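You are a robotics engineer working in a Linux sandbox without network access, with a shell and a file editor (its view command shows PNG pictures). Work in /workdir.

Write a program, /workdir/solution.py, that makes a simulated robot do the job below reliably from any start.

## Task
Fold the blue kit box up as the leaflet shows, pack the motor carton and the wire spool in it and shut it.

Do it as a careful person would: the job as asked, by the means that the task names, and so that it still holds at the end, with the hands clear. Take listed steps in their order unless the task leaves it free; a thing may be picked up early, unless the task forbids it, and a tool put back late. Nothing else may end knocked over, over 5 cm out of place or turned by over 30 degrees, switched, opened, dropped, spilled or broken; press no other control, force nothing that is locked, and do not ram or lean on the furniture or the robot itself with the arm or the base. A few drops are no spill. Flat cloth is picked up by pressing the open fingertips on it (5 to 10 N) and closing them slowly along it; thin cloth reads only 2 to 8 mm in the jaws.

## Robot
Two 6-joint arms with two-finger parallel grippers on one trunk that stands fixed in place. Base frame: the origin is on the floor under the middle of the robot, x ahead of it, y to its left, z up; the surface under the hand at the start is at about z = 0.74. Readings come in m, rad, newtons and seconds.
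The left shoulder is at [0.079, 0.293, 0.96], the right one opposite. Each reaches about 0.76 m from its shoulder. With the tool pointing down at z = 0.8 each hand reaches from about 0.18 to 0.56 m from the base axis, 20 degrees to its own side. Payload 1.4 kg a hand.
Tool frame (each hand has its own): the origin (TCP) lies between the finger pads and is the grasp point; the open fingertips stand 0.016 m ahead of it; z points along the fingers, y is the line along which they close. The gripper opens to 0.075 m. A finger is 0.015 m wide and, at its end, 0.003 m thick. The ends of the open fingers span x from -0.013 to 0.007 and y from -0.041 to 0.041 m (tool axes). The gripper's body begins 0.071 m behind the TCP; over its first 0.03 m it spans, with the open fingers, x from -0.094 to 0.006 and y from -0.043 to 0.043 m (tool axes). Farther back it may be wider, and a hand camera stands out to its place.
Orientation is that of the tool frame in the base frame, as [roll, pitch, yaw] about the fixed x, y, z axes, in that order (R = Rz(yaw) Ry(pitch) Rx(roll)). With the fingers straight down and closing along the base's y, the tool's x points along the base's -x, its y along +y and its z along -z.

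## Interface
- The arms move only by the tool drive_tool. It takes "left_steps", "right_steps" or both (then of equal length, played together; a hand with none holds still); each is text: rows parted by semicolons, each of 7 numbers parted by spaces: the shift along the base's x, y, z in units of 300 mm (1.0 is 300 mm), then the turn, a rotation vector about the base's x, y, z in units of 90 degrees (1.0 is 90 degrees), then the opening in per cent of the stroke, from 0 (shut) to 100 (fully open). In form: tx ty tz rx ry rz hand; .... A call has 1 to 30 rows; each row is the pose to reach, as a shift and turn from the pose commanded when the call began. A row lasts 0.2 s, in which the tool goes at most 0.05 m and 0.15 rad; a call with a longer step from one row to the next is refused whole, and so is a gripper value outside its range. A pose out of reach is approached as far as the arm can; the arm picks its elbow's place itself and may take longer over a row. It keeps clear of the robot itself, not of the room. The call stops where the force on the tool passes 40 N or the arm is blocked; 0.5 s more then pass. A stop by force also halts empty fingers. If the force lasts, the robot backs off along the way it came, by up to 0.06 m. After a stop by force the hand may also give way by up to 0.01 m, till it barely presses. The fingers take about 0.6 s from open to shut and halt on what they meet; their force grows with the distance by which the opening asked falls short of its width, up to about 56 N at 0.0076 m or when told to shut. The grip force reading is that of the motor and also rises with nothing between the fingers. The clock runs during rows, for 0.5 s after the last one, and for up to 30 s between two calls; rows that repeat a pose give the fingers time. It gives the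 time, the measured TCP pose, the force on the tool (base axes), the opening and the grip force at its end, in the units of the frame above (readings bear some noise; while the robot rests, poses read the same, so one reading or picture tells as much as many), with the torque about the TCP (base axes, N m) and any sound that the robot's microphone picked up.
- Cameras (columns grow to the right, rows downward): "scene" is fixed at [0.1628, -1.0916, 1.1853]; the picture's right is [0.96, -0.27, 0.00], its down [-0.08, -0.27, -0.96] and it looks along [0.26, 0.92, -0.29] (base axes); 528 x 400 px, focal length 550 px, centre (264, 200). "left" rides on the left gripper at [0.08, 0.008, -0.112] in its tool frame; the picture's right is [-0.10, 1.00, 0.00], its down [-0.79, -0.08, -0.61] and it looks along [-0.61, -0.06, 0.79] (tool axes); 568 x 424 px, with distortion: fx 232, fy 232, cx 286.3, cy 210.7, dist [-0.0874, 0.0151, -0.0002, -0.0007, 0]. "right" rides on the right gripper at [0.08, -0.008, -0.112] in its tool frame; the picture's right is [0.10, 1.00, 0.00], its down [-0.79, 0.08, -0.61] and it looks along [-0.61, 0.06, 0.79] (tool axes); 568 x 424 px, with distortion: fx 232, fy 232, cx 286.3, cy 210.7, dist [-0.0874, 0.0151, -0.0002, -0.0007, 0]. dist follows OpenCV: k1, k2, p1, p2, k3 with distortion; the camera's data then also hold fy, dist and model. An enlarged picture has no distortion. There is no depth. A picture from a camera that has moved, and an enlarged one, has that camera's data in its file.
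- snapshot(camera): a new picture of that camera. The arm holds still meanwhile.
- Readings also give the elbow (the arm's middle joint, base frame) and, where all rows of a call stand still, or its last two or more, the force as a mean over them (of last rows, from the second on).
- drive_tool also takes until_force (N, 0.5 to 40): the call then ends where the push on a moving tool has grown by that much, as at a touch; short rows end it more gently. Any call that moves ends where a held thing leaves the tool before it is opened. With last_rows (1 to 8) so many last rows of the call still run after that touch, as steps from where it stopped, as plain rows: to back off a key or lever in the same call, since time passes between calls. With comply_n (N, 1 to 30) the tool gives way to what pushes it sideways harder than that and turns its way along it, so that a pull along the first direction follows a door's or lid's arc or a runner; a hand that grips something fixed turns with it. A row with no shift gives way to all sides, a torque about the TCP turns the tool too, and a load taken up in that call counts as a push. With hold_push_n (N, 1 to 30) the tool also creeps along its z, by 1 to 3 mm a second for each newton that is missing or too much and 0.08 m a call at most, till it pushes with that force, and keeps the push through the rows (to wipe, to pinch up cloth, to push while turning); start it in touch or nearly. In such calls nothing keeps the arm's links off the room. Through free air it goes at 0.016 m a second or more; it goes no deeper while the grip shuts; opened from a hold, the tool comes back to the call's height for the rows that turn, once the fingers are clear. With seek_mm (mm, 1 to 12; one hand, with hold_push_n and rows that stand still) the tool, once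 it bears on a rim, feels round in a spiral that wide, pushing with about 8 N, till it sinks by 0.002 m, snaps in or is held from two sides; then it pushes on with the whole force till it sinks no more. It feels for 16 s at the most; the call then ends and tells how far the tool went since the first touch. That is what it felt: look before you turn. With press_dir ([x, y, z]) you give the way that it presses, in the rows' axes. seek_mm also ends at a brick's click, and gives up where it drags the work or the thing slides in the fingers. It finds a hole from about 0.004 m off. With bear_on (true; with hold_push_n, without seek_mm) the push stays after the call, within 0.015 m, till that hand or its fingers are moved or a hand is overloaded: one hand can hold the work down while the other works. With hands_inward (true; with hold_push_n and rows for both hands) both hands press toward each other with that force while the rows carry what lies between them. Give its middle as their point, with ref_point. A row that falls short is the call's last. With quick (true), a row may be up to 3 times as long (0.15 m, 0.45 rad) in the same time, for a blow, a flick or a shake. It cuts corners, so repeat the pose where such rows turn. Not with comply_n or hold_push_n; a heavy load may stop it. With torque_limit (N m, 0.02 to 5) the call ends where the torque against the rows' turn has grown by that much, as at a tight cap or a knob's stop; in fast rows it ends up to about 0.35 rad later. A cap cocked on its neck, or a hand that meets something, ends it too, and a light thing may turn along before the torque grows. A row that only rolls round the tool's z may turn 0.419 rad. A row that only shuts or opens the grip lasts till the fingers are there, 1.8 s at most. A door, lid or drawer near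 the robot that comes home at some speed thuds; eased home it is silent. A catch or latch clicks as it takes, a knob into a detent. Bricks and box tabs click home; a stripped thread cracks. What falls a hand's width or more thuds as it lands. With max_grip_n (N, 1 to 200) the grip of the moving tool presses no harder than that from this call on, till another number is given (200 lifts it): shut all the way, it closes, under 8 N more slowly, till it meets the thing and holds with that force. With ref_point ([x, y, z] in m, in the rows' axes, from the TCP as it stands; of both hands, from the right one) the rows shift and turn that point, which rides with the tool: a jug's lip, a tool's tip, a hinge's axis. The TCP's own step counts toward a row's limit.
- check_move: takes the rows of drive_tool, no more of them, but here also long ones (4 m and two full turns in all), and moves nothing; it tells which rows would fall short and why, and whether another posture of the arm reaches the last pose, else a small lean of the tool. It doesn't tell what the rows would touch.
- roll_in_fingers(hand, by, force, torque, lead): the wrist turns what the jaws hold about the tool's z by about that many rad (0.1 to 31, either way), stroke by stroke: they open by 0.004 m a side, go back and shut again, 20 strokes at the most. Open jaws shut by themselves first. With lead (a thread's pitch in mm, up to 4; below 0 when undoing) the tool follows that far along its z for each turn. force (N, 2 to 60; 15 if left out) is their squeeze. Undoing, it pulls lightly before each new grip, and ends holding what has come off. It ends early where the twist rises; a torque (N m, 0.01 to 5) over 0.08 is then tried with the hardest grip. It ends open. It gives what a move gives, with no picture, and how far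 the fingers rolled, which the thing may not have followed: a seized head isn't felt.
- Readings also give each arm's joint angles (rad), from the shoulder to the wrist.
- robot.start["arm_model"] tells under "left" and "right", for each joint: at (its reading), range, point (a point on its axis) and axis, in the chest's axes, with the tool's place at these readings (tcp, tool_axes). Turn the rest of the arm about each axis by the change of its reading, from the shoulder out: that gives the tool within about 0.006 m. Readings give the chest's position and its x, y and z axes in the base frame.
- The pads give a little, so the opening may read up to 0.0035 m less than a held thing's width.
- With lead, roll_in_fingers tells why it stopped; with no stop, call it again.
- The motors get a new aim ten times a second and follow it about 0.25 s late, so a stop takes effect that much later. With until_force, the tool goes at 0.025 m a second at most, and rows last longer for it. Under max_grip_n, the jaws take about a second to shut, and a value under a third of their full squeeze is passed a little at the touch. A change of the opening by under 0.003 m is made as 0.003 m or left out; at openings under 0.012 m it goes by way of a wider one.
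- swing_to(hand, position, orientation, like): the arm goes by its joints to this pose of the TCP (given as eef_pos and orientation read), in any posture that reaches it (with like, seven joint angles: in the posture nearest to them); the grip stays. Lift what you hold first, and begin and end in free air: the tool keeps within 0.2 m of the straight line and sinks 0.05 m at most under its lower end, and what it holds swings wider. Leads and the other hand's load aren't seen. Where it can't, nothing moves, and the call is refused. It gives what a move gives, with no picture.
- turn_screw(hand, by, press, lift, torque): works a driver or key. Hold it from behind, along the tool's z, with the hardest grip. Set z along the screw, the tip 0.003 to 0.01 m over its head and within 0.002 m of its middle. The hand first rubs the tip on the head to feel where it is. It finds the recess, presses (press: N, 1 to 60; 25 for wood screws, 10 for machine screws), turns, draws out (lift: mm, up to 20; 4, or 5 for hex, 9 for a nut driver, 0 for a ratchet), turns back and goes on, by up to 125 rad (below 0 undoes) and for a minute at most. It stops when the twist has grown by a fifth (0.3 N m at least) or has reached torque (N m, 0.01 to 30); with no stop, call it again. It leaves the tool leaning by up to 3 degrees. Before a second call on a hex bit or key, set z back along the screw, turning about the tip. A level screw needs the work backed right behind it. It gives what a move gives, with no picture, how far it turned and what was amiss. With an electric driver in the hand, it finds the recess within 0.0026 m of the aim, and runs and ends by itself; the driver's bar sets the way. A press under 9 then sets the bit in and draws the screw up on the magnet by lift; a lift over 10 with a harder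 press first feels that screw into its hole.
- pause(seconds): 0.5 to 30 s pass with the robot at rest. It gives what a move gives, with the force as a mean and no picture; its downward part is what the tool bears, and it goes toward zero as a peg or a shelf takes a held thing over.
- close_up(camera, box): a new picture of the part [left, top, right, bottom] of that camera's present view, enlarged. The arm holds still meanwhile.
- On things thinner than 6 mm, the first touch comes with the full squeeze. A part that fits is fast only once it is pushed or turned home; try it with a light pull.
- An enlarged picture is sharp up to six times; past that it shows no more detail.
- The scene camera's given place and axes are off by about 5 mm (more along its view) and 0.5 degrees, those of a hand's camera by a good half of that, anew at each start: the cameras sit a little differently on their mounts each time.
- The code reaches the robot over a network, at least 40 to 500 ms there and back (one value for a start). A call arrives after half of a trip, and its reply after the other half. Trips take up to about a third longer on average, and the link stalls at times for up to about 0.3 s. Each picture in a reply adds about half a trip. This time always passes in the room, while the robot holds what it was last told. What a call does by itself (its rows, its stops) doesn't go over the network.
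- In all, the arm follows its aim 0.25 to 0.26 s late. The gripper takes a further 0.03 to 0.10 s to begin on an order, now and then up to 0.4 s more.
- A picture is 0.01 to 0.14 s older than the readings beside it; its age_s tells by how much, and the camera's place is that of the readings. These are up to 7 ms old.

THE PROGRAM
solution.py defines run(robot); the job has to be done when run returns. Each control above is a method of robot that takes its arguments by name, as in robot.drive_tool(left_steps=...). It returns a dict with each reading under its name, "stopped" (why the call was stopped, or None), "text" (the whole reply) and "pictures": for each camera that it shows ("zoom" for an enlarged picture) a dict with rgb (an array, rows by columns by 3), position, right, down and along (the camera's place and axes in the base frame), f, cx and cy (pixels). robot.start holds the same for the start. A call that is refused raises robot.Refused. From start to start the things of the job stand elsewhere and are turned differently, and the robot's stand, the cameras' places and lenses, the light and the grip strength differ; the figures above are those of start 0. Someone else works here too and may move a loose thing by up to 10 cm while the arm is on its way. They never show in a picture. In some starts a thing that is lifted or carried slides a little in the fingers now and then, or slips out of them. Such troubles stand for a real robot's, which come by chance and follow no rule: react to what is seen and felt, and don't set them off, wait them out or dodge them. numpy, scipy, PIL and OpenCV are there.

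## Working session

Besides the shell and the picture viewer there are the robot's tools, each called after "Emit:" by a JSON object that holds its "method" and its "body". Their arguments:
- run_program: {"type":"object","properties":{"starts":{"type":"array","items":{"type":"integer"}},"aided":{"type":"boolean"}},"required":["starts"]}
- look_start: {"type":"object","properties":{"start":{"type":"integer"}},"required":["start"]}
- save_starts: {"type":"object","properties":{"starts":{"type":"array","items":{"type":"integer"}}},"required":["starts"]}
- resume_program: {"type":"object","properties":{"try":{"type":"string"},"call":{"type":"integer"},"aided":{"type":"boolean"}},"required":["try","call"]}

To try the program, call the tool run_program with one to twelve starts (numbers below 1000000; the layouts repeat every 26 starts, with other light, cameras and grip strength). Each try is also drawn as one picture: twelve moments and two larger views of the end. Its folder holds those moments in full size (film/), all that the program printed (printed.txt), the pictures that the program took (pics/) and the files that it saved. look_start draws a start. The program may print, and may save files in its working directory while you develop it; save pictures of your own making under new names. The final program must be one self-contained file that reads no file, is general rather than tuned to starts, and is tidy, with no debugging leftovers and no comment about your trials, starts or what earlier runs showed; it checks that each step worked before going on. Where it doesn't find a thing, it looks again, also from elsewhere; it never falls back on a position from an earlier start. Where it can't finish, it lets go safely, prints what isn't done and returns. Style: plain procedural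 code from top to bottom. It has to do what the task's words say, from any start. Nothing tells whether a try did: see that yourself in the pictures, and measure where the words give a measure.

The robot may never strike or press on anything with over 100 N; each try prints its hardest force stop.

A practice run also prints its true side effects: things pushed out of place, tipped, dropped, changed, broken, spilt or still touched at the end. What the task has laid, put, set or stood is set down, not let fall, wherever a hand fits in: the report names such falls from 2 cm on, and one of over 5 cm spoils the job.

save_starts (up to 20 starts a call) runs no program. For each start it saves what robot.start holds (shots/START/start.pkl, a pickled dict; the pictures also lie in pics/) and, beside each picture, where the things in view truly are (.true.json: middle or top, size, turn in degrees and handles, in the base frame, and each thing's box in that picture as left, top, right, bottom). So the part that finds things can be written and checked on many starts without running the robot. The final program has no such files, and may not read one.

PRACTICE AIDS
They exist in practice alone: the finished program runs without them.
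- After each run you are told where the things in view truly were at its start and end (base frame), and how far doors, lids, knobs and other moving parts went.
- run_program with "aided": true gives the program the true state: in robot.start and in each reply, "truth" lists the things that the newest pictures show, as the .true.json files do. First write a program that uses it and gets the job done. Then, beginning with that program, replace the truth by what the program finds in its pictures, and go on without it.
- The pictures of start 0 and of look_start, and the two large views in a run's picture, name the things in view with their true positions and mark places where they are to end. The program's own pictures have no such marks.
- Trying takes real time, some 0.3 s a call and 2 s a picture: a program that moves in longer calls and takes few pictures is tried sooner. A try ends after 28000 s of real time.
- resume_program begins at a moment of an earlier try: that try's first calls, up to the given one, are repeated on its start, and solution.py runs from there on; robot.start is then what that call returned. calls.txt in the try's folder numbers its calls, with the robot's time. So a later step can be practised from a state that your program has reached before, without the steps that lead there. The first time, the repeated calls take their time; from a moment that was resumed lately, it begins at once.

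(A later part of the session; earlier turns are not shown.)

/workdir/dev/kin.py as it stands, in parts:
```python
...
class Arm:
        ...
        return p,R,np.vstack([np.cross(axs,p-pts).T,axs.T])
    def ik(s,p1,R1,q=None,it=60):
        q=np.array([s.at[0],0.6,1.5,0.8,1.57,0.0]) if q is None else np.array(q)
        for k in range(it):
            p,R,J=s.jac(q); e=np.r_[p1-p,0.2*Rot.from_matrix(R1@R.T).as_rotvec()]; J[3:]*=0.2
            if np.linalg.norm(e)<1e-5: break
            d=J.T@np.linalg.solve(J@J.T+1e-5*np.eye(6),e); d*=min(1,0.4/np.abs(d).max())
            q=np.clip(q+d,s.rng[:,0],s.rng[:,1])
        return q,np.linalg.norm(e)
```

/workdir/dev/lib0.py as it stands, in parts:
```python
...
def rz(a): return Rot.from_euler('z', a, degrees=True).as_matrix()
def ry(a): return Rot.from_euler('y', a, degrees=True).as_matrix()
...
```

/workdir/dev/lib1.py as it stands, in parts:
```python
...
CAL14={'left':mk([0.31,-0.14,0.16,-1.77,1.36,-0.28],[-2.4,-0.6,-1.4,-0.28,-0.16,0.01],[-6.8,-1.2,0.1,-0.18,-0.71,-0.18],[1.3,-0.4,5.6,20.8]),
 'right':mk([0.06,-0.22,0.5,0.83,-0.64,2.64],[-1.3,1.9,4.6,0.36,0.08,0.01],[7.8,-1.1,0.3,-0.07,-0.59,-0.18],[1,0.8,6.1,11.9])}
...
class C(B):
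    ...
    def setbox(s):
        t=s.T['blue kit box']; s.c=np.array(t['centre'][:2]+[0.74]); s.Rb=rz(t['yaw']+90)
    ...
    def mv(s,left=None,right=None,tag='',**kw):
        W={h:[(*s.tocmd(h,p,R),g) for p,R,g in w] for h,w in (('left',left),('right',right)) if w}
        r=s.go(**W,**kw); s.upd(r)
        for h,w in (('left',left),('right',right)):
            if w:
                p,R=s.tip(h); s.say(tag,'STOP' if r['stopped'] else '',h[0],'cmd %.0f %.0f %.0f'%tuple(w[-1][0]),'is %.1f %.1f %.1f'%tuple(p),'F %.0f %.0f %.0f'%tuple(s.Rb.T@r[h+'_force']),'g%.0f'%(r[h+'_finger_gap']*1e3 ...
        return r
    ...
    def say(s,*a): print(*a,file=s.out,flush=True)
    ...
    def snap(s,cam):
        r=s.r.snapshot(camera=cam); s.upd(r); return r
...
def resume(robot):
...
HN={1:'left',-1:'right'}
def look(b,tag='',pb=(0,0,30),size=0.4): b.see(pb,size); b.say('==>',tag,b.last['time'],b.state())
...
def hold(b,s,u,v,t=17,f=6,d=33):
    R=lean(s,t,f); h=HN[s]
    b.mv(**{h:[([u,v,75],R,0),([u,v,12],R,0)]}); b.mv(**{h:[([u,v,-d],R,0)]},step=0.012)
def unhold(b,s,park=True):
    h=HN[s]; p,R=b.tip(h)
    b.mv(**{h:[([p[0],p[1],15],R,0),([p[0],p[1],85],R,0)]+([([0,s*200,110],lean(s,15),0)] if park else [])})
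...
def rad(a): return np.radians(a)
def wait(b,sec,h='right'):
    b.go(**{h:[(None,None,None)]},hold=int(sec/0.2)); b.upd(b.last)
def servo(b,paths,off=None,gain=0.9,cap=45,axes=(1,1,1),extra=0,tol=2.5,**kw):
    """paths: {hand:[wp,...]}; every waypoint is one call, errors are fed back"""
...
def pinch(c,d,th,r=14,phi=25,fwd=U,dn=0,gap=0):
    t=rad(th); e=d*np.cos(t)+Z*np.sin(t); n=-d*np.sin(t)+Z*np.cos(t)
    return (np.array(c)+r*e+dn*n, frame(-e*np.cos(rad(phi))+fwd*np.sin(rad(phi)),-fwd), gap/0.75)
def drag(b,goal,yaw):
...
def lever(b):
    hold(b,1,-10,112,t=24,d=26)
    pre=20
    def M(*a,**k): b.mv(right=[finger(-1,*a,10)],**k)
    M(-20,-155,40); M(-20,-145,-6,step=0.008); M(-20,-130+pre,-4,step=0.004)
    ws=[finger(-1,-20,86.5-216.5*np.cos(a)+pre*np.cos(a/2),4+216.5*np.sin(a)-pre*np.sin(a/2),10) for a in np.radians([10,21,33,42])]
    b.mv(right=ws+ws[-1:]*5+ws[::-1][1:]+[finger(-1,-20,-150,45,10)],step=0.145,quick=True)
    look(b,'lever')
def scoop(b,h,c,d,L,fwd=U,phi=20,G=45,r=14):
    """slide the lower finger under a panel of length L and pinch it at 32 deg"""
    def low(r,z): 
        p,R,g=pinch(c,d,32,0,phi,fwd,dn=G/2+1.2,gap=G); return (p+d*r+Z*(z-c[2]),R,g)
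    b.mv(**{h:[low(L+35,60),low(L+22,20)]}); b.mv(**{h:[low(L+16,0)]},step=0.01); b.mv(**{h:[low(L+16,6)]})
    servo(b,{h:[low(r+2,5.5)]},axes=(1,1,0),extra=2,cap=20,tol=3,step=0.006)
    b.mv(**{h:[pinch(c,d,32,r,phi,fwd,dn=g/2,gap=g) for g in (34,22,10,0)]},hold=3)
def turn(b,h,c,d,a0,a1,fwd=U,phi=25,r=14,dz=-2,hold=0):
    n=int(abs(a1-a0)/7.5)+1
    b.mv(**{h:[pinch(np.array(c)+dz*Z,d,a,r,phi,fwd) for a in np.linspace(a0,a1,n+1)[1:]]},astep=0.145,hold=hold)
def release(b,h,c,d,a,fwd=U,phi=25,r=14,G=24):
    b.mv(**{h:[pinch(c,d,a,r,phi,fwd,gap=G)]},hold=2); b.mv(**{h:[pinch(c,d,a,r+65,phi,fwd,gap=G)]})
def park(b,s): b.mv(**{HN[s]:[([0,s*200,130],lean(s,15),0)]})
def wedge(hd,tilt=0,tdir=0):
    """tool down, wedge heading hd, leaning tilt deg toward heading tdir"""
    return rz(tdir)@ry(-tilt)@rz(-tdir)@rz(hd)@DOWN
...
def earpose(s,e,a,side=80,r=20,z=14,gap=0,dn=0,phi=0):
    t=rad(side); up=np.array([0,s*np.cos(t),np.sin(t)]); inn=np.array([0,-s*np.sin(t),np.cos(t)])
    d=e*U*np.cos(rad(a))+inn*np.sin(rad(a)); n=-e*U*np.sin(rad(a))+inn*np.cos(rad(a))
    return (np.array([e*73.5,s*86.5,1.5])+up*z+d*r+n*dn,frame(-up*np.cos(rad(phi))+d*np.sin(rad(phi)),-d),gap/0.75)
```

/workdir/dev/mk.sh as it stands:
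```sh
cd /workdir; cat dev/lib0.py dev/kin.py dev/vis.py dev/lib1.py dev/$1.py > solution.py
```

```bash
cd /workdir; cat >> dev/lib1.py <<'E'
def ear(b,s,e,side=80):
    h=HN[s]; a0,amax,phi=(24,150,-8) if e<0 else (0,143,0)
    P=lambda a,**k: earpose(s,e,a,side,phi=phi,r=18,**k)
    p,R,g=P(a0,gap=44,dn=-12 if e<0 else 0)
    pre=[(p+80*Z,wedge(s*90),g)] if e<0 else []
    pre=[(p+80*Z,wedge(-s*80),g)] if e<0 else []
    b.mv(**{h:pre+[(p+60*Z,R,g),(p,R,g)]},astep=0.145)
    b.mv(**{h:[P(a0,gap=0)]},hold=3); look(b,'ear pinched')
    b.mv(**{h:[P(a) for a in np.linspace(a0,amax,17)[1:]]},astep=0.145,hold=18); look(b,'ear over')
    b.mv(**{h:[P(a) for a in np.linspace(amax,88,9)[1:]]},astep=0.145)
    b.mv(**{h:[P(88,gap=24)]},hold=2); b.mv(**{h:[P(88,gap=24,z=80)]}); look(b,'ear')
E
sh dev/mk.sh e21
```

```text
(no output)
```

Emit:
{"method": "resume_program", "body": {"try": "027_start14", "call": 53, "aided": true}}

```text
start 14: the program ran to its end; ended at 155 s after 30 calls; force stops 0; side effects: none; picture: runs/029_start14/film.png
truly, at the start (base frame, m): blue kit box middle [0.386, -0.01, 0.741], turned -99.0 degrees; motor carton middle [0.458, 0.267, 0.754], turned 42.0 degrees; blue kit box inside top [0.388, -0.01, 0.743], turned -99.0 degrees; wire spool middle [0.478, -0.206, 0.753], turned -111.0 degrees; blue kit box left front ear middle [0.304, 0.112, 0.741], turned to -0.0 degrees (shut 90.0, open 0.0); blue kit box left side middle [0.403, 0.097, 0.741], turned to 0.0 degrees (shut 90.0, open 0.0); blue kit box left back ear middle [0.499, 0.081, 0.741], turned to 0.0 degrees (shut 90.0, open 0.0); blue kit box front wall middle [0.289, 0.005, 0.741], turned to -0.0 degrees (shut 90.0, open 0.0); blue kit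 box wall top middle [0.264, 0.009, 0.741], turned to -0.0 degrees (shut 90.0, open 0.0); blue kit box inner wall middle [0.24, 0.013, 0.741], turned to -0.0 degrees (shut 90.0, open 0.0); blue kit box back wall middle [0.483, -0.026, 0.741], turned to -0.0 degrees (shut 90.0, open 0.0); blue kit box left lid wing middle [0.593, 0.056, 0.741], turned to 0.0 degrees (shut 90.0, open 0.0); blue kit box right front ear middle [0.27, -0.101, 0.741], turned to -0.0 degrees (shut 90.0, open 0.0); blue kit box right side middle [0.369, -0.117, 0.741], turned to 0.0 degrees (shut 90.0, open 0.0); blue kit box lid middle [0.575, -0.04, 0.741], turned to 0.0 degrees (shut 90.0, open 0.0); blue kit box right back ear middle [0.465, -0.132, 0.741], turned to 0.0 degrees (shut 90.0, open 0.0)
truly, at the end (base frame, m): blue kit box middle [0.384, -0.002, 0.741], turned -93.0 degrees; motor carton middle [0.458, 0.267, 0.754], turned 42.0 degrees; blue kit box inside top [0.385, -0.002, 0.743], turned -93.0 degrees; wire spool middle [0.478, -0.206, 0.753], turned -111.0 degrees; blue kit box left side middle [0.388, 0.088, 0.763], turned to 78.7 degrees (shut 90.0, open 0.0); blue kit box right side middle [0.379, -0.095, 0.762], turned to 74.4 degrees (shut 90.0, open 0.0); blue kit box left back ear middle [0.486, 0.084, 0.762], turned to -1.3 degrees (shut 90.0, open 0.0); blue kit box left front ear middle [0.312, 0.066, 0.768], turned to 85.8 degrees (shut 90.0, open 0.0); blue kit box right back ear middle [0.476, -0.1, 0.762], turned to -0.1 degrees (shut 90.0, open 0.0); blue kit box right front ear middle [0.306, -0.065, 0.769], turned to 87.1 degrees (shut 90.0, open 0.0); blue kit box left lid wing middle [0.583, 0.086, 0.742], turned to 1.3 degrees (shut 90.0, open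 0.0); blue kit box front wall middle [0.286, 0.003, 0.742], turned to 0.9 degrees (shut 90.0, open 0.0); blue kit box back wall middle [0.482, -0.007, 0.742], turned to 0.0 degrees (shut 90.0, open 0.0); blue kit box right lid wing middle [0.572, -0.11, 0.742], turned to 0.5 degrees (shut 90.0, open 0.0); blue kit box wall top middle [0.261, 0.004, 0.742], turned to 1.3 degrees (shut 90.0, open 0.0); blue kit box inner wall middle [0.236, 0.005, 0.743], turned to 0.6 degrees (shut 90.0, open 0.0)
truly, parts that move: blue kit box left front ear turns from 90 (shut) to 0 (open) degrees: -0 at the start, -0.9 to 148.1 on the way, 85.8 at the end; blue kit box left side turns from 90 (shut) to 0 (open) degrees: 0 at the start, 0 to 80.2 on the way, 78.7 at the end; blue kit box left back ear turns from 90 (shut) to 0 (open) degrees: 0 at the start, -1.4 to 0 on the way, -1.3 at the end; blue kit box front wall turns from 90 (shut) to 0 (open) degrees: -0 at the start, -0 to 1.1 on the way, 0.9 at the end; blue kit box wall top turns from 90 (shut) to 0 (open) degrees: -0 at the start, -0 to 1.4 on the way, 1.3 at the end; blue kit box inner wall turns from 90 (shut) to 0 (open) degrees: -0 at the start, -0 to 0.6 on the way, 0.6 at the end; blue kit box back wall turns from 90 (shut) to 0 (open) degrees: -0 at the start, -0 to 0.1 on the way, 0 at the end; blue kit box left lid wing turns from 90 (shut) to 0 (open) degrees: 0 at the start, 0 to 1.4 on the way, 1.3 at the end
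REACH right [-94.8247 -92.517   74.655 ] 0.4819987254302004 [ 0.8374 -0.1955  2.731   0.4515  1.6095  2.0595]
REACH right [-94.8247 -92.517   14.655 ] 0.4823785856289948 [0.8393 0.1359 2.8313 0.0197 1.6096 2.0595]
REACH right [-89.9438 -81.721   16.5586] 0.4847442571338094 [0.8509 0.1555 2.7856 0.0465 1.6118 2.0595]
```

```bash
cd /workdir; cut -c1-170 $(ls -d runs/* | tail -1)/log.txt
```

```text
  r cmd 30 -45 12 is 29.0 -48.0 14.6 F -0 -0 2 g0 box(0,0,y-4,t0) sideL=79 sideR=74 bearL=-1 fearL=-1 fearR=-1 wingL=1 front=1 top=1 
  r cmd 30 -45 -18 is 29.0 -46.9 2.6 F -2 -3 10 g0 box(0,0,y-4,t0) sideL=79 sideR=74 bearL=-1 fearL=-1 fearR=-1 wingL=1 front=1 top=1 
  l cmd -95 93 15 is -92.8 93.3 17.2 F -3 2 2 g44 box(-0,1,y-4,t0) sideL=79 sideR=74 bearL=-1 fearL=-1 fearR=-1 wingL=1 front=1 top=1 
  l cmd -90 82 17 is -88.3 85.3 18.5 F -1 1 -0 g2 box(2,3,y-5,t0) sideL=80 sideR=74 bearL=-1 fearL=25 fearR=-1 wingL=1 front=1 top=1 
==> ear pinched 100.1 box(2,3,y-5,t0) sideL=80 sideR=74 bearL=-1 fearL=25 fearR=-1 wingL=1 front=1 top=1
  l cmd -58 80 17 is -58.7 83.2 18.5 F -1 1 1 g2 box(1,4,y-3,t0) sideL=80 sideR=74 bearL=-1 fearL=148 fearR=-1 wingL=1 front=1 top=1 
==> ear over 109.0 box(1,4,y-3,t0) sideL=80 sideR=74 bearL=-1 fearL=148 fearR=-1 wingL=1 front=1 top=1
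  l cmd -74 71 18 is -74.3 73.7 20.6 F 1 -1 2 g2 box(1,4,y-3,t0) sideL=80 sideR=74 bearL=-1 fearL=88 fearR=-1 wingL=1 front=1 top=1 
  l cmd -74 71 18 is -73.1 71.9 19.5 F 0 -0 0 g24 box(1,4,y-3,t0) sideL=79 sideR=74 bearL=-1 fearL=86 fearR=-1 wingL=1 front=1 top=1 
  l cmd -74 83 83 is -73.5 82.6 80.7 F 0 -1 -1 g24 box(1,4,y-3,t0) sideL=79 sideR=74 bearL=-1 fearL=86 fearR=-1 wingL=1 front=1 top=1 
==> ear 114.8 box(1,4,y-3,t0) sideL=79 sideR=74 bearL=-1 fearL=86 fearR=-1 wingL=1 front=1 top=1
  l cmd 0 200 130 is 0.6 199.8 129.2 F -0 -1 1 g0 box(1,4,y-3,t0) sideL=79 sideR=74 bearL=-1 fearL=86 fearR=-1 wingL=1 front=1 top=1 
  r cmd 0 -200 110 is 0.4 -201.5 110.8 F -3 0 -1 g0 box(1,4,y-3,t0) sideL=79 sideR=74 bearL=-1 fearL=86 fearR=-1 wingL=1 front=1 top=1 
  l cmd 30 45 12 is 30.3 44.1 15.4 F 3 -1 0 g0 box(0,0,y-3,t0) sideL=79 sideR=74 bearL=-1 fearL=86 fearR=-1 wingL=1 front=1 top=1 
  l cmd 30 45 -18 is 30.0 44.3 3.3 F -4 3 9 g0 box(0,0,y-3,t0) sideL=79 sideR=74 bearL=-1 fearL=86 fearR=-1 wingL=1 front=1 top=1 
  r cmd -95 -93 15 is -97.3 -97.4 50.9 F 0 0 1 g44 box(0,0,y-3,t0) sideL=79 sideR=74 bearL=-1 fearL=86 fearR=-1 wingL=1 front=1 top=1 ["right hand out of reach, approache
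  r cmd -90 -82 17 is -91.9 -81.9 36.6 F -8 -3 22 g2 box(1,-1,y-3,t0) sideL=79 sideR=84 bearL=-1 fearL=86 fearR=24 wingL=1 front=1 top=1 
==> ear pinched 132.9 box(1,-1,y-3,t0) sideL=79 sideR=85 bearL=-1 fearL=86 fearR=24 wingL=1 front=1 top=1
  r cmd -58 -80 17 is -51.5 -79.6 37.2 F -1 -1 11 g2 box(2,-1,y-3,t0) sideL=79 sideR=81 bearL=-1 fearL=86 fearR=150 wingL=1 front=1 top=1 
==> ear over 141.9 box(2,-1,y-3,t0) sideL=79 sideR=81 bearL=-1 fearL=86 fearR=150 wingL=1 front=1 top=1
  r cmd -74 -71 18 is -71.3 -68.7 38.4 F -2 2 13 g2 box(2,-1,y-3,t0) sideL=79 sideR=83 bearL=-1 fearL=86 fearR=88 wingL=1 front=1 top=1 
  r cmd -74 -71 18 is -72.6 -71.2 24.2 F -1 0 1 g24 box(2,-1,y-3,t0) sideL=79 sideR=74 bearL=-1 fearL=86 fearR=87 wingL=1 front=1 top=1 
  r cmd -74 -83 83 is -76.5 -85.6 76.6 F 0 0 -2 g24 box(2,-1,y-3,t0) sideL=79 sideR=74 bearL=-1 fearL=86 fearR=87 wingL=1 front=1 top=1 
==> ear 147.7 box(2,-1,y-3,t0) sideL=79 sideR=74 bearL=-1 fearL=86 fearR=87 wingL=1 front=1 top=1
  r cmd 0 -200 130 is -0.6 -202.8 124.9 F -2 1 -2 g0 box(2,-1,y-3,t0) sideL=79 sideR=74 bearL=-1 fearL=86 fearR=87 wingL=1 front=1 top=1 
  l cmd 0 200 110 is -0.7 196.6 106.0 F 3 -0 -0 g0 box(2,-1,y-3,t0) sideL=79 sideR=74 bearL=-1 fearL=86 fearR=87 wingL=1 front=1 top=1 
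==> end 154.7 box(2,-1,y-3,t0) sideL=79 sideR=74 bearL=-1 fearL=86 fearR=87 wingL=1 front=1 top=1
```

```bash
cd /workdir; python3 - <<'E'
s=open('dev/kin.py').read()
s=s.replace("""    def ik(s,p1,R1,q=None,it=60):
        q=np.array([s.at[0],0.6,1.5,0.8,1.57,0.0]) if q is None else np.array(q)
""","""    def ik(s,p1,R1,q=None,it=60):
        if q is None:
            a=np.arctan2(*(p1-s.pt[0])[1::-1]); best=None
            for r in (0,1.7,-1.7):
                c=s.ik(p1,R1,[a,0.6,1.5,0.8,1.57,r])
                if best is None or c[1]<best[1]: best=c
                if c[1]<1e-4: break
            return best
        q=np.array(q)
""")
open('dev/kin.py','w').write(s)
E
cat >> dev/lib1.py <<'E'
def carry(w,pivot,Rot_,shift=(0,0,0)):
    return (np.array(pivot)+Rot_@(w[0]-np.array(pivot))+np.array(shift),Rot_@w[1],w[2])
E
cat > dev/e22.py <<'E'
def run(robot):
    b=resume(robot)
    c=np.array([0,-86.5,1.5]); phi=-12
    G=lambda r=14,gap=0: pinch(c,-V,78,r,phi,gap=gap)
    b.mv(right=[G(80,40),G(14,40)]); b.mv(right=[G()],hold=3); look(b,'pinched')
    piv=[-76.5,0,0]
    def Pn(p): return carry(G(),piv,ry(-p),(np.interp(p,[0,25,45,60,80],[0,20,90,140,160]),0,-np.interp(p,[0,30,80],[0,3,8])))
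    for ps in ((8,16,25),(32,38,45),(52,60,66),(72,78)):
        b.mv(right=[Pn(p) for p in ps]); look(b,'pitch',(50,0,100),0.6)
    wait(b,3); look(b,'held',(50,0,100),0.6)
    b.mv(right=[Pn(p) for p in (70,60,52,45,35,25,12,0)]); look(b,'down')
    b.mv(right=[G(14,24)],hold=2); b.mv(right=[G(80,24)]); park(b,-1); look(b,'end')
E
sh dev/mk.sh e22
```

```text
(no output)
```

Emit:
{"method": "resume_program", "body": {"try": "029_start14", "call": 83, "aided": true}}

```text
start 14: the program ran to its end; ended at 182 s after 20 calls; force stops 0; side effects: none; picture: runs/030_start14/film.png
truly, at the start (base frame, m): blue kit box middle [0.386, -0.01, 0.741], turned -99.0 degrees; motor carton middle [0.458, 0.267, 0.754], turned 42.0 degrees; blue kit box inside top [0.388, -0.01, 0.743], turned -99.0 degrees; wire spool middle [0.478, -0.206, 0.753], turned -111.0 degrees; blue kit box left front ear middle [0.304, 0.112, 0.741], turned to -0.0 degrees (shut 90.0, open 0.0); blue kit box left side middle [0.403, 0.097, 0.741], turned to 0.0 degrees (shut 90.0, open 0.0); blue kit box left back ear middle [0.499, 0.081, 0.741], turned to 0.0 degrees (shut 90.0, open 0.0); blue kit box front wall middle [0.289, 0.005, 0.741], turned to -0.0 degrees (shut 90.0, open 0.0); blue kit box wall top middle [0.264, 0.009, 0.741], turned to -0.0 degrees (shut 90.0, open 0.0); blue kit box inner wall middle [0.24, 0.013, 0.741], turned to -0.0 degrees (shut 90.0, open 0.0); blue kit box back wall middle [0.483, -0.026, 0.741], turned to -0.0 degrees (shut 90.0, open 0.0); blue kit box left lid wing middle [0.593, 0.056, 0.741], turned to 0.0 degrees (shut 90.0, open 0.0); blue kit box right front ear middle [0.27, -0.101, 0.741], turned to -0.0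 degrees (shut 90.0, open 0.0); blue kit box right side middle [0.369, -0.117, 0.741], turned to 0.0 degrees (shut 90.0, open 0.0); blue kit box lid middle [0.575, -0.04, 0.741], turned to 0.0 degrees (shut 90.0, open 0.0); blue kit box right back ear middle [0.465, -0.132, 0.741], turned to 0.0 degrees (shut 90.0, open 0.0)
truly, at the end (base frame, m): blue kit box middle [0.382, 0.002, 0.742], turned -93.0 degrees; motor carton middle [0.458, 0.267, 0.754], turned 42.0 degrees; blue kit box inside top [0.384, 0.002, 0.743], turned -93.0 degrees; wire spool middle [0.478, -0.206, 0.753], turned -111.0 degrees; blue kit box left side middle [0.388, 0.092, 0.763], turned to 78.4 degrees (shut 90.0, open 0.0); blue kit box right side middle [0.377, -0.09, 0.762], turned to 74.4 degrees (shut 90.0, open 0.0); blue kit box left back ear middle [0.485, 0.087, 0.762], turned to -1.2 degrees (shut 90.0, open 0.0); blue kit box left front ear middle [0.311, 0.07, 0.768], turned to 84.9 degrees (shut 90.0, open 0.0); blue kit box right back ear middle [0.474, -0.096, 0.762], turned to -0.1 degrees (shut 90.0, open 0.0); blue kit box right front ear middle [0.303, -0.06, 0.769], turned to 86.0 degrees (shut 90.0, open 0.0); blue kit box front wall middle [0.289, 0.007, 0.756], turned to 40.7 degrees (shut 90.0, open 0.0); blue kit box wall top middle [0.271, 0.008, 0.772], turned to 1.4 degrees (shut 90.0, open 0.0); blue kit box inner wall middle [0.253, 0.009, 0.789], turned to 0.6 degrees (shut 90.0, open 0.0); blue kit box left lid wing middle [0.582, 0.088, 0.742], turned to 1.3 degrees (shut 90.0, open 0.0); blue kit box back wall middle [0.48, -0.004, 0.742], turned to -0.0 degrees (shut 90.0, open 0.0); blue kit box right lid wing middle [0.57, -0.108, 0.742], turned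 to 0.4 degrees (shut 90.0, open 0.0)
truly, parts that move: blue kit box left front ear turns from 90 (shut) to 0 (open) degrees: -0 at the start, -0.9 to 148.1 on the way, 84.9 at the end; blue kit box left side turns from 90 (shut) to 0 (open) degrees: 0 at the start, 0 to 80.2 on the way, 78.4 at the end; blue kit box left back ear turns from 90 (shut) to 0 (open) degrees: 0 at the start, -1.4 to 0 on the way, -1.2 at the end; blue kit box front wall turns from 90 (shut) to 0 (open) degrees: -0 at the start, -0 to 75.8 on the way, 40.7 at the end; blue kit box wall top turns from 90 (shut) to 0 (open) degrees: -0 at the start, -0 to 1.7 on the way, 1.4 at the end; blue kit box inner wall turns from 90 (shut) to 0 (open) degrees: -0 at the start, -0 to 0.6 on the way, 0.6 at the end; blue kit box back wall turns from 90 (shut) to 0 (open) degrees: -0 at the start, -1 to 0.3 on the way, -0 at the end; blue kit box left lid wing turns from 90 (shut) to 0 (open) degrees: 0 at the start, 0 to 1.4 on the way, 1.3 at the end
```

```bash
cd /workdir; tail -2 runs/029_start14/calls.txt; cut -c1-190 $(ls -d runs/* | tail -1)/log.txt
```

```text
82 154.7 s drive_tool
83 154.9 s close_up
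  r cmd 0 -89 15 is 1.5 -91.6 19.9 F -0 -0 1 g40 box(0,0,y-3,t0) sideL=79 sideR=74 bearL=-1 fearL=86 fearR=87 wingL=1 front=1 top=1 
  r cmd 0 -89 15 is 0.8 -90.1 20.4 F -1 0 1 g2 box(0,-1,y-3,t0) sideL=79 sideR=77 bearL=-1 fearL=86 fearR=87 wingL=1 front=1 top=1 
==> pinched 159.7 box(0,-1,y-3,t0) sideL=79 sideR=77 bearL=-1 fearL=86 fearR=87 wingL=1 front=1 top=1
  r cmd 6 -89 44 is -8.9 -90.1 47.3 F 2 0 2 g2 box(-5,-0,y-3,t20) sideL=79 sideR=78 bearL=-1 fearL=86 fearR=87 wingL=1 front=18 back=-1 top=2 
==> pitch 162.1 box(-5,-0,y-3,t20) sideL=79 sideR=78 bearL=-1 fearL=86 fearR=87 wingL=1 front=18 back=-1 top=2
  r cmd 57 -89 60 is 48.0 -80.7 66.7 F 0 1 5 g2 box(59,11,y-5,t40) sideL=79 sideR=74 bearL=-1 fearL=85 fearR=86 wingL=1 front=40 back=-1 top=2 
==> pitch 164.2 box(59,11,y-5,t40) sideL=79 sideR=74 bearL=-1 fearL=85 fearR=86 wingL=1 front=40 back=-1 top=2
  r cmd 87 -89 69 is 90.0 -81.4 81.8 F 0 -1 3 g2 box(113,9,y-7,t65) sideL=79 sideR=73 bearL=-1 fearL=85 fearR=86 wingL=1 front=64 back=-1 top=2 
==> pitch 166.3 box(113,9,y-7,t65) sideL=79 sideR=73 bearL=-1 fearL=85 fearR=86 wingL=1 front=64 back=-1 top=2
  r cmd 83 -89 70 is 87.8 -83.9 84.4 F 1 1 1 g2 box(115,7,y-10,t78) sideL=78 sideR=71 bearL=-1 fearL=86 fearR=86 wingL=1 front=76 back=-1 top=2 
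==> pitch 167.9 box(115,7,y-10,t78) sideL=78 sideR=71 bearL=-1 fearL=86 fearR=86 wingL=1 front=76 back=-1 top=2
==> held 172.2 box(115,7,y-10,t78) sideL=78 sideR=71 bearL=-1 fearL=86 fearR=86 wingL=1 front=76 back=-1 top=2
  r cmd 0 -89 15 is -0.4 -87.2 21.5 F -3 -2 1 g2 box(-2,4,y-3,t0) sideL=78 sideR=78 bearL=-1 fearL=85 fearR=86 wingL=1 front=41 top=1 
==> down 176.5 box(-2,4,y-3,t0) sideL=78 sideR=78 bearL=-1 fearL=85 fearR=86 wingL=1 front=41 top=1
  r cmd 0 -89 15 is -0.2 -87.7 20.0 F -1 -0 -0 g24 box(-2,4,y-3,t0) sideL=78 sideR=74 bearL=-1 fearL=85 fearR=86 wingL=1 front=41 top=1 
  r cmd 0 -103 80 is -0.3 -104.4 79.7 F 2 1 -1 g24 box(-2,4,y-3,t0) sideL=78 sideR=74 bearL=-1 fearL=85 fearR=86 wingL=1 front=41 top=1 
  r cmd 0 -200 130 is 0.5 -200.7 130.9 F 5 1 -0 g0 box(-2,4,y-3,t0) sideL=78 sideR=74 bearL=-1 fearL=85 fearR=86 wingL=1 front=41 top=1 
==> end 181.4 box(-2,4,y-3,t0) sideL=78 sideR=74 bearL=-1 fearL=85 fearR=86 wingL=1 front=41 top=1
```

```bash
cd /workdir; cat >> dev/lib1.py <<'E'
def shift_to(b,goal,yaw):
    return b.Rb.T@(np.r_[goal,0.74]-b.c)*1e3, yaw-np.degrees(np.arctan2(b.Rb[1,0],b.Rb[0,0]))
def front_up(b,goal=(0.42,-0.04),yaw=45):
    c=np.array([0,-86.5,1.5]); phi=-14
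    G=lambda r=14,gap=0: pinch(c,-V,78,r,phi,gap=gap)
    b.mv(right=[G(80,40),G(12,40)]); b.mv(right=[G()],hold=3)
    d,a=shift_to(b,goal,yaw)
    def Pn(p,t): 
        w=carry(G(),[-76.5,0,0],ry(-p),(np.interp(p,[30,80],[0,70]),0,-np.interp(p,[0,30,80],[0,4,12])))
        return carry(w,[0,0,0],rz(a*t),d*t)
    b.mv(right=[Pn(p,t) for p,t in ((10,0),(20,0),(28,0.2),(32,0.5),(36,0.75),(45,1),(55,1),(65,1),(73,1),(80,1))],hold=15); look(b,'pitch',(50,0,100),0.6)
    b.mv(right=[Pn(p,1) for p in (70,60,50,40,30,20,10,0)])
    b.mv(right=[carry(G(14,24),[0,0,0],rz(a),d)],hold=2); b.mv(right=[carry(G(110,24),[0,0,0],rz(a),d)]); look(b,'front'); b.setbox()
def press(b,h,u,v,R,d=30):
    b.mv(**{h:[([u,v,90],R,0),([u,v,12],R,0)]}); b.mv(**{h:[([u,v,-d],R,0)]},step=0.012)
def lead(u,z,t,g,v=-15):
    R=ry(-t)@wedge(90); a=np.array([np.cos(rad(t)),0,np.sin(rad(t))])
    return (np.array([u,v,z])-a*g/2,R,g/0.75)
def roll_over(b):
    b.mv(right=[lead(-175,120,35,40),lead(-170,48,35,40)])
    b.mv(right=[lead(u,z,35,40) for u,z in ((-145,47),(-128,63),(-102,74),(-72,74))],step=0.012); look(b,'curl',(-60,0,30),0.25)
    off=None
    for u,z,t,g in ((-55,64,35,40),(-46,52,33,40),(-43,44,28,40),(-46,32,12,33),(-55,22,2,23),(-62,19,0,15)):
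        off=servo(b,{'right':[lead(u,z,t,g)]},off,extra=1,cap=45,step=0.012); look(b,'curl',(-60,0,30),0.25)
    w=lead(-68.7,18,0,9.3)
    r=b.mv(right=[(w[0]+off['right'],w[1],0)],hold=4); look(b,'crimp',(-60,0,30),0.25); b.say(r['text'])
    b.mv(right=[(w[0],w[1],0)]); b.mv(right=[(w[0],w[1],40)],hold=2); b.mv(right=[(w[0]+90*Z,w[1],40)]); look(b,'free')
E
cat > dev/e23.py <<'E'
def run(robot):
    b=resume(robot)
    front_up(b)
    b.mv(right=[lead(-150,130,25,40)])
    press(b,'left',55,30,wedge(-80,12,-80))
    roll_over(b)
    unhold(b,1,False); look(b,'end'); b.snap('right')
E
sh dev/mk.sh e23
```

```text
(no output)
```

Emit:
{"method": "resume_program", "body": {"try": "029_start14", "call": 83, "aided": true}}

```text
start 14: the program ran to its end; ended at 215 s after 43 calls; force stops 0; side effects: kit box inner is still touched; picture: runs/031_start14/film.png
truly, at the start (base frame, m): blue kit box middle [0.386, -0.01, 0.741], turned -99.0 degrees; motor carton middle [0.458, 0.267, 0.754], turned 42.0 degrees; blue kit box inside top [0.388, -0.01, 0.743], turned -99.0 degrees; wire spool middle [0.478, -0.206, 0.753], turned -111.0 degrees; blue kit box left front ear middle [0.304, 0.112, 0.741], turned to -0.0 degrees (shut 90.0, open 0.0); blue kit box left side middle [0.403, 0.097, 0.741], turned to 0.0 degrees (shut 90.0, open 0.0); blue kit box left back ear middle [0.499, 0.081, 0.741], turned to 0.0 degrees (shut 90.0, open 0.0); blue kit box front wall middle [0.289, 0.005, 0.741], turned to -0.0 degrees (shut 90.0, open 0.0); blue kit box wall top middle [0.264, 0.009, 0.741], turned to -0.0 degrees (shut 90.0, open 0.0); blue kit box inner wall middle [0.24, 0.013, 0.741], turned to -0.0 degrees (shut 90.0, open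 0.0); blue kit box back wall middle [0.483, -0.026, 0.741], turned to -0.0 degrees (shut 90.0, open 0.0); blue kit box left lid wing middle [0.593, 0.056, 0.741], turned to 0.0 degrees (shut 90.0, open 0.0); blue kit box right front ear middle [0.27, -0.101, 0.741], turned to -0.0 degrees (shut 90.0, open 0.0); blue kit box right side middle [0.369, -0.117, 0.741], turned to 0.0 degrees (shut 90.0, open 0.0); blue kit box lid middle [0.575, -0.04, 0.741], turned to 0.0 degrees (shut 90.0, open 0.0); blue kit box right back ear middle [0.465, -0.132, 0.741], turned to 0.0 degrees (shut 90.0, open 0.0)
truly, at the end (base frame, m): blue kit box middle [0.449, -0.021, 0.741], turned -43.0 degrees; motor carton middle [0.458, 0.267, 0.754], turned 42.0 degrees; blue kit box inside top [0.451, -0.02, 0.743], turned -43.0 degrees; wire spool middle [0.478, -0.206, 0.753], turned -111.0 degrees; blue kit box wall top middle [0.4, -0.075, 0.788], turned to 2.5 degrees (shut 90.0, open 0.0); blue kit box front wall middle [0.398, -0.076, 0.763], turned to 94.3 degrees (shut 90.0, open 0.0); blue kit box inner wall middle [0.402, -0.072, 0.812], turned to 2.3 degrees (shut 90.0, open 0.0); blue kit box right front ear middle [0.457, -0.123, 0.774], turned to 97.7 degrees (shut 90.0, open 0.0); blue kit box left front ear middle [0.348, -0.021, 0.773], turned to 98.1 degrees (shut 90.0, open 0.0); blue kit box left side middle [0.378, 0.045, 0.76], turned to 60.2 degrees (shut 90.0, open 0.0); blue kit box left back ear middle [0.445, 0.117, 0.76], turned to -1.2 degrees (shut 90.0, open 0.0); blue kit box back wall middle [0.517, 0.05, 0.741], turned to 0.0 degrees (shut 90.0, open 0.0); blue kit box right side middle [0.521, -0.088, 0.76], turned to 58.2 degrees (shut 90.0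, open 0.0); blue kit box right back ear middle [0.588, -0.017, 0.76], turned to -0.1 degrees (shut 90.0, open 0.0); blue kit box lid middle [0.58, 0.118, 0.741], turned to 0.0 degrees (shut 90.0, open 0.0); blue kit box left lid wing middle [0.51, 0.187, 0.742], turned to 0.9 degrees (shut 90.0, open 0.0)
truly, parts that move: blue kit box left front ear turns from 90 (shut) to 0 (open) degrees: -0 at the start, -0 to 160.8 on the way, 98.1 at the end; blue kit box left side turns from 90 (shut) to 0 (open) degrees: 0 at the start, 0 to 78.7 on the way, 60.2 at the end; blue kit box left back ear turns from 90 (shut) to 0 (open) degrees: 0 at the start, -1.3 to 0 on the way, -1.2 at the end; blue kit box front wall turns from 90 (shut) to 0 (open) degrees: -0 at the start, -0 to 127.5 on the way, 94.3 at the end; blue kit box wall top turns from 90 (shut) to 0 (open) degrees: -0 at the start, -0 to 10 on the way, 2.5 at the end; blue kit box inner wall turns from 90 (shut) to 0 (open) degrees: -0 at the start, -0 to 4.6 on the way, 2.3 at the end; blue kit box back wall turns from 90 (shut) to 0 (open) degrees: -0 at the start, -1.8 to 0.2 on the way, 0 at the end; blue kit box left lid wing turns from 90 (shut) to 0 (open) degrees: 0 at the start, 0 to 1.3 on the way, 0.9 at the end
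REACH right [101.8415 -98.7157  26.914 ] 0.0015015098899325203 [ 0.4183  1.4402  0.278   1.5359  1.4134 -0.4716]
REACH right [104.3846 -95.8913  15.1941] 0.0386625286486149 [ 0.4402  1.5957  0.0504  1.5359  1.4678 -0.436 ]
REACH right [104.3846 -95.8913  15.1941] 0.0386625286486149 [ 0.4402  1.5957  0.0504  1.5359  1.4678 -0.436 ]
REACH right [ 119.2174 -109.2468  109.0962] 0.07875648502605474 [ 0.4058  1.4164  0.0349  1.5359  1.4782 -0.468 ]
```

```bash
cd /workdir; cut -c1-200 $(ls -d runs/* | tail -1)/log.txt | sed 's/bearL=-1 //; s/wingL=1 //' | grep -v -e _eef_ -e _orient -e joint -e elbow -e chest
```

```text
  r cmd 0 -89 13 is 1.5 -90.9 17.8 F -1 -1 2 g40 box(0,0,y-3,t0) sideL=79 sideR=74 fearL=86 fearR=87 front=1 top=1 
  r cmd 0 -89 15 is 0.4 -90.2 18.9 F -1 0 1 g2 box(0,-1,y-3,t0) sideL=79 sideR=77 fearL=86 fearR=87 front=1 top=1 
  r cmd 99 -102 66 is 101.5 -94.9 82.0 F 0 0 4 g2 box(48,-20,y42,t81) sideL=78 sideR=74 fearL=87 fearR=87 front=81 back=-2 top=1 inner=1 
==> pitch 168.1 box(48,-20,y42,t81) sideL=78 sideR=74 fearL=87 fearR=87 front=81 back=-2 top=1 inner=1
  r cmd 104 -96 15 is 111.9 -94.4 42.3 F -7 -3 3 g2 box(33,-40,y44,t10) sideL=78 sideR=78 fearL=85 fearR=86 front=44 back=-1 top=1 inner=1 ['right hand out of reach, approached as far
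  r cmd 104 -96 15 is 116.0 -91.7 29.5 F 1 -0 1 g12 box(45,-35,y44,t0) sideL=78 sideR=74 fearL=85 fearR=86 front=44 top=1 inner=1 ['right hand out of reach, approached as far as the a
  r cmd 119 -109 109 is 113.2 -93.4 27.1 F -0 1 0 g24 box(45,-35,y44,t0) sideL=78 sideR=73 fearL=85 fearR=86 front=44 top=1 inner=1 ['right hand out of reach, approached as far as the
==> front 175.8 box(45,-35,y44,t0) sideL=78 sideR=73 fearL=85 fearR=86 front=44 top=1 inner=1
  r cmd -168 -15 122 is -183.6 -9.8 124.5 F 0 -0 1 g40 box(-1,4,y43,t0) sideL=78 sideR=73 fearL=85 fearR=86 front=43 top=1 inner=1 
  l cmd 55 30 12 is 57.8 30.8 20.5 F -1 -0 1 g0 box(-1,4,y43,t0) sideL=78 sideR=73 fearL=85 fearR=86 front=43 top=1 inner=1 
  l cmd 55 30 -30 is 57.7 29.8 3.1 F -0 2 10 g0 box(-1,4,y43,t0) sideL=78 sideR=73 fearL=85 fearR=86 front=43 top=1 inner=1 
  r cmd -186 -15 37 is -205.2 -10.8 84.3 F 1 1 -0 g40 box(-1,4,y43,t0) sideL=78 sideR=73 fearL=85 fearR=86 front=43 top=1 inner=1 ["right hand out of reach, approached as far as the a
  r cmd -88 -15 63 is -96.2 -15.3 57.2 F -3 -1 2 g40 box(-1,4,y43,t0) sideL=78 sideR=73 fearL=90 fearR=90 front=90 top=3 inner=2 
==> curl 189.9 box(-1,4,y43,t0) sideL=78 sideR=73 fearL=90 fearR=90 front=90 top=3 inner=2
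  r cmd -71 -15 53 is -90.4 -17.2 42.4 F -6 -1 0 g40 box(-0,3,y44,t0) sideL=77 sideR=72 fearL=118 fearR=107 front=95 top=5 inner=2 
  r cmd -54 -13 62 is -85.6 -20.3 43.4 F -6 -2 1 g40 box(4,1,y45,t0) sideL=76 sideR=72 fearL=122 fearR=112 front=96 top=4 inner=2 
==> curl 192.5 box(4,1,y45,t0) sideL=75 sideR=72 fearL=121 fearR=112 front=96 top=4 inner=2
  r cmd -33 -8 58 is -67.3 -21.4 43.3 F -8 -2 2 g40 box(14,-3,y48,t0) sideL=69 sideR=69 fearL=147 fearR=146 front=104 top=6 inner=2 
  r cmd -29 -2 56 is -62.3 -21.0 42.7 F -6 -3 3 g40 box(17,-3,y48,t0) sideL=68 sideR=67 fearL=148 fearR=147 front=106 top=6 inner=2 
==> curl 195.0 box(17,-3,y48,t0) sideL=67 sideR=67 fearL=147 fearR=146 front=106 top=6 inner=2
  r cmd -27 3 49 is -57.7 -20.1 43.2 F -9 -1 5 g40 box(20,-2,y48,t0) sideL=65 sideR=65 fearL=151 fearR=150 front=108 top=8 inner=2 
  r cmd -30 8 41 is -55.2 -19.5 41.7 F -10 -4 10 g40 box(21,-2,y48,t0) sideL=63 sideR=63 fearL=154 fearR=153 front=110 top=10 inner=2 
==> curl 197.3 box(21,-2,y48,t0) sideL=62 sideR=62 fearL=153 fearR=153 front=110 top=10 inner=2
  r cmd -36 12 28 is -51.8 -19.0 44.4 F -6 -4 7 g35 box(21,-2,y48,t0) sideL=57 sideR=57 fearL=155 fearR=155 front=114 top=8 inner=2 
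  r cmd -45 15 14 is -47.5 -17.4 39.8 F -4 -2 11 g32 box(21,-2,y48,t0) sideL=53 sideR=52 fearL=159 fearR=160 front=119 top=8 inner=2 
==> curl 200.2 box(21,-2,y48,t0) sideL=52 sideR=52 fearL=160 fearR=161 front=120 top=7 inner=2
  r cmd -63 17 -3 is -42.3 -16.5 39.0 F -6 -3 13 g23 box(21,-2,y48,t0) sideL=47 sideR=47 fearL=161 fearR=161 front=122 top=6 inner=2 
  r cmd -81 12 -11 is -40.6 -16.9 36.8 F -2 -1 18 g24 box(21,-2,y48,t0) sideL=44 sideR=44 fearL=161 fearR=160 front=125 top=7 inner=2 
==> curl 202.9 box(21,-2,y48,t0) sideL=43 sideR=42 fearL=159 fearR=159 front=125 top=7 inner=2
  r cmd -95 5 -12 is -36.8 -17.6 35.6 F 0 0 15 g15 box(21,-2,y48,t0) sideL=38 sideR=38 fearL=156 fearR=155 front=128 top=7 inner=2 
  r cmd -102 -2 -9 is -37.8 -19.5 35.9 F 3 -1 12 g15 box(21,-2,y48,t0) sideL=37 sideR=37 fearL=152 fearR=152 front=128 top=4 inner=2 
==> curl 205.5 box(21,-2,y48,t0) sideL=37 sideR=37 fearL=151 fearR=151 front=128 top=4 inner=2
  r cmd -109 -5 -7 is -81.2 -8.3 11.6 F -1 -1 8 g0 box(21,-2,y48,t0) sideL=60 sideR=58 fearL=94 fearR=94 front=88 top=1 inner=1 
==> crimp 207.6 box(21,-2,y48,t0) sideL=60 sideR=58 fearL=94 fearR=94 front=88 top=1 inner=1
time: 207.6
left_force: [-0.4, 2.2, 9.8]
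left_mean force: [-0.79, 2.79, 10.61]
left_wrist_torque: [0.01, 0.04, -0.03]
left_finger_gap: 0.0
left_grasp_force: 42.9
right_force: [0.2, -1.1, 8.1]
right_mean force: [-0.22, -0.91, 7.79]
right_wrist_torque: [0.53, 0.24, 0.07]
right_finger_gap: 0.0
right_grasp_force: 41.7
  r cmd -73 -15 18 is -77.8 -11.7 17.6 F -3 1 -0 g0 box(21,-2,y48,t0) sideL=60 sideR=58 fearL=96 fearR=95 front=93 top=2 inner=2 
  r cmd -73 -15 18 is -77.7 -12.1 17.7 F 1 1 0 g30 box(21,-2,y48,t0) sideL=60 sideR=58 fearL=111 fearR=109 front=100 top=6 inner=5 
  r cmd -73 -15 108 is -80.4 -12.4 24.3 F -1 -0 -2 g30 box(21,-2,y48,t0) sideL=60 sideR=58 fearL=108 fearR=107 front=99 top=4 inner=3 ['right hand out of reach, approached as far as t
==> free 211.6 box(21,-2,y48,t0) sideL=60 sideR=58 fearL=108 fearR=107 front=99 top=4 inner=3
  l cmd 70 27 85 is 75.3 29.7 85.2 F -1 0 -1 g0 box(28,-3,y47,t0) sideL=60 sideR=58 fearL=98 fearR=98 front=94 top=3 inner=2 
==> end 213.8 box(28,-3,y47,t0) sideL=60 sideR=58 fearL=98 fearR=98 front=94 top=3 inner=2
```

```bash
cd /workdir; cat >> dev/lib1.py <<'E'
def world(b): b.c=np.array([0,0,0.74]); b.Rb=np.eye(3)
def item_pose(b,name,s):
    t=b.T[name]; hd=t['yaw'] if name=='motor carton' else 0
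    return np.array(t['centre'][:2])*1e3,(hd+90+s*10)%180-90-s*10
def shift_item(b,name,s,to,hd2=0,z2=0):
    b.snap('scene'); world(b); h=HN[s]; p,hd=item_pose(b,name,s); R=wedge(hd,8,0); R2=wedge(hd2,8,0)
    b.mv(**{h:[([*p,90],R,100),([*p,5],R,100)]}); b.mv(**{h:[([*p,5],R,0)]},hold=4,max_grip_n=20)
    b.mv(**{h:[([*p,100],R,0),([*to,100],R2,0),([*to,4+z2],R2,0)]}); b.mv(**{h:[([*to,4+z2],R2,85)]},hold=2,max_grip_n=200); b.mv(**{h:[([*to,100],R2,85)]})
def sides(b):
    lever(b); b.setbox()
    cR=np.array([-20,-86.5,1.5]); cL=np.array([-20,86.5,1.5])
    scoop(b,'right',cR,-V,43)
    def up(g): return np.array([-20,86.5-173*np.cos(rad(g)),1.5+173*np.sin(rad(g))])
    b.mv(right=[pinch(up(g),-V,a) for g,a in ((10,40),(20,50),(30,60),(36,70))],hold=10)
    unhold(b,1)
    b.mv(right=[pinch(up(g),-V,a) for g,a in ((24,70),(12,75),(0,80))])
    turn(b,'right',cR,-V,80,139,dz=-7,hold=20); turn(b,'right',cR,-V,139,80); look(b,'back'); b.setbox()
    scoop(b,'left',cL,V,43)
    release(b,'right',cR,-V,80); park(b,-1)
    turn(b,'left',cL,V,32,139,dz=-7,hold=20); turn(b,'left',cL,V,139,80)
    release(b,'left',cL,V,80); park(b,1); look(b,'sides'); b.setbox()
def ears(b,e):
    hold(b,-1,-30*e,-45,d=18); ear(b,1,e); park(b,1); unhold(b,-1); b.setbox()
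    hold(b,1,-30*e,45,d=18); ear(b,-1,e); park(b,-1); unhold(b,1); look(b,'ears'); b.setbox()
def quarter(b,goal=(0.375,-0.03),yaw=90):
    c=np.array([-10,-86.5,1.5])
    G=lambda th,r=14,gap=0: pinch(c,-V,th,r,12,gap=gap)
    b.mv(right=[G(80,80,40),G(80,12,40)]); b.mv(right=[G(80)],hold=3)
    d,a=shift_to(b,goal,yaw)
    def Pn(p,t,th,r=14,gap=0): 
        w=carry(G(th,r,gap),[-76.5,0,0],ry(-p),(0,0,-p/6))
        return carry(w,[0,0,0],rz(a*t),d*t)
    b.mv(right=[Pn(*k) for k in ((10,0,80),(20,0.1,85),(22,0.3,90),(22,0.5,92),(22,0.7,94),(22,0.85,95),(26,1,95))],hold=8); look(b,'pitch',(50,0,100),0.6)
    b.mv(right=[Pn(p,1,95) for p in (15,7,0)])
    b.mv(right=[Pn(0,1,95,14,40)],hold=2); b.mv(right=[Pn(0,1,95,90,40)]); look(b,'quarter'); b.setbox()
E
cat > dev/e24.py <<'E'
def run(robot):
    b=C(robot,CAL14)
    shift_item(b,'motor carton',1,(490,380)); shift_item(b,'wire spool',-1,(490,-360))
    drag(b,(0.38,0.0),0); sides(b); ears(b,-1); quarter(b)
E
sh dev/mk.sh e24
```

```text
(no output)
```

Emit:
{"method": "run_program", "body": {"starts": [14], "aided": true}}

```text
start 14: the program ran to its end; ended at 194 s after 93 calls; force stops 0; side effects: none; picture: runs/032_start14/film.png
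truly, at the start (base frame, m): blue kit box middle [0.386, -0.01, 0.741], turned -99.0 degrees; motor carton middle [0.458, 0.267, 0.754], turned 42.0 degrees; blue kit box inside top [0.388, -0.01, 0.743], turned -99.0 degrees; wire spool middle [0.478, -0.206, 0.753], turned -111.0 degrees; blue kit box left front ear middle [0.304, 0.112, 0.741], turned to -0.0 degrees (shut 90.0, open 0.0); blue kit box left side middle [0.403, 0.097, 0.741], turned to 0.0 degrees (shut 90.0, open 0.0); blue kit box left back ear middle [0.499, 0.081, 0.741], turned to 0.0 degrees (shut 90.0, open 0.0); blue kit box front wall middle [0.289, 0.005, 0.741], turned to -0.0 degrees (shut 90.0, open 0.0); blue kit box wall top middle [0.264, 0.009, 0.741], turned to -0.0 degrees (shut 90.0, open 0.0); blue kit box inner wall middle [0.24, 0.013, 0.741], turned to -0.0 degrees (shut 90.0, open 0.0); blue kit box back wall middle [0.483, -0.026, 0.741], turned to -0.0 degrees (shut 90.0, open 0.0); blue kit box left lid wing middle [0.593, 0.056, 0.741], turned to 0.0 degrees (shut 90.0, open 0.0); blue kit box right front ear middle [0.27, -0.101, 0.741], turned to -0.0 degrees (shut 90.0, open 0.0); blue kit box right side middle [0.369, -0.117, 0.741], turned to 0.0 degrees (shut 90.0, open 0.0); blue kit box lid middle [0.575, -0.04, 0.741], turned to 0.0 degrees (shut 90.0, open 0.0); blue kit box right back ear middle [0.465, -0.132, 0.741], turned to 0.0 degrees (shut 90.0, open 0.0)
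truly, at the end (base frame, m): blue kit box middle [0.367, -0.032, 0.741], turned -1.0 degrees; motor carton middle [0.49, 0.382, 0.754], turned 0.0 degrees; blue kit box inside top [0.367, -0.03, 0.743], turned -1.0 degrees; wire spool middle [0.488, -0.361, 0.753], turned -110.0 degrees; blue kit box right side middle [0.458, -0.033, 0.763], turned to 78.1 degrees (shut 90.0, open 0.0); blue kit box right front ear middle [0.43, -0.108, 0.768], turned to 85.0 degrees (shut 90.0, open 0.0); blue kit box lid flap middle [0.372, 0.248, 0.742], turned to 0.2 degrees (shut 90.0, open 0.0); blue kit box lid middle [0.371, 0.16, 0.742], turned to -0.0 degrees (shut 90.0, open 0.0); blue kit box right back ear middle [0.46, 0.064, 0.762], turned to -1.2 degrees (shut 90.0, open 0.0); blue kit box right lid wing middle [0.469, 0.16, 0.742], turned to 0.8 degrees (shut 90.0, open 0.0); blue kit box front wall middle [0.365, -0.13, 0.745], turned to 8.6 degrees (shut 90.0, open 0.0); blue kit box wall top middle [0.364, -0.154, 0.749], turned to 0.9 degrees (shut 90.0, open 0.0); blue kit box left lid wing middle [0.272, 0.164, 0.742], turned to 0.7 degrees (shut 90.0, open 0.0); blue kit box back wall middle [0.369, 0.067, 0.742], turned to 0.0 degrees (shut 90.0, open 0.0); blue kit box left front ear middle [0.301, -0.106, 0.767], turned to 85.0 degrees (shut 90.0, open 0.0); blue kit box inner wall middle [0.364, -0.178, 0.753], turned to -0.0 degrees (shut 90.0, open 0.0)
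truly, parts that move: blue kit box left front ear turns from 90 (shut) to 0 (open) degrees: -0 at the start, -4.8 to 147.5 on the way, 85 at the end; blue kit box left side turns from 90 (shut) to 0 (open) degrees: 0 at the start, -0.1 to 137.9 on the way, 79.7 at the end; blue kit box left back ear turns from 90 (shut) to 0 (open) degrees: 0 at the start, -5 to 0.1 on the way, -0.9 at the end; blue kit box front wall turns from 90 (shut) to 0 (open) degrees: -0 at the start, -0 to 24.9 on the way, 8.6 at the end; blue kit box wall top turns from 90 (shut) to 0 (open) degrees: -0 at the start, -0 to 1 on the way, 0.9 at the end; blue kit box inner wall turns from 90 (shut) to 0 (open) degrees: -0 at the start, -0 to -0 on the way, -0 at the end; blue kit box back wall turns from 90 (shut) to 0 (open) degrees: -0 at the start, -7.9 to 9.9 on the way, 0 at the end; blue kit box left lid wing turns from 90 (shut) to 0 (open) degrees: 0 at the start, 0 to 3.2 on the way, 0.7 at the end
```

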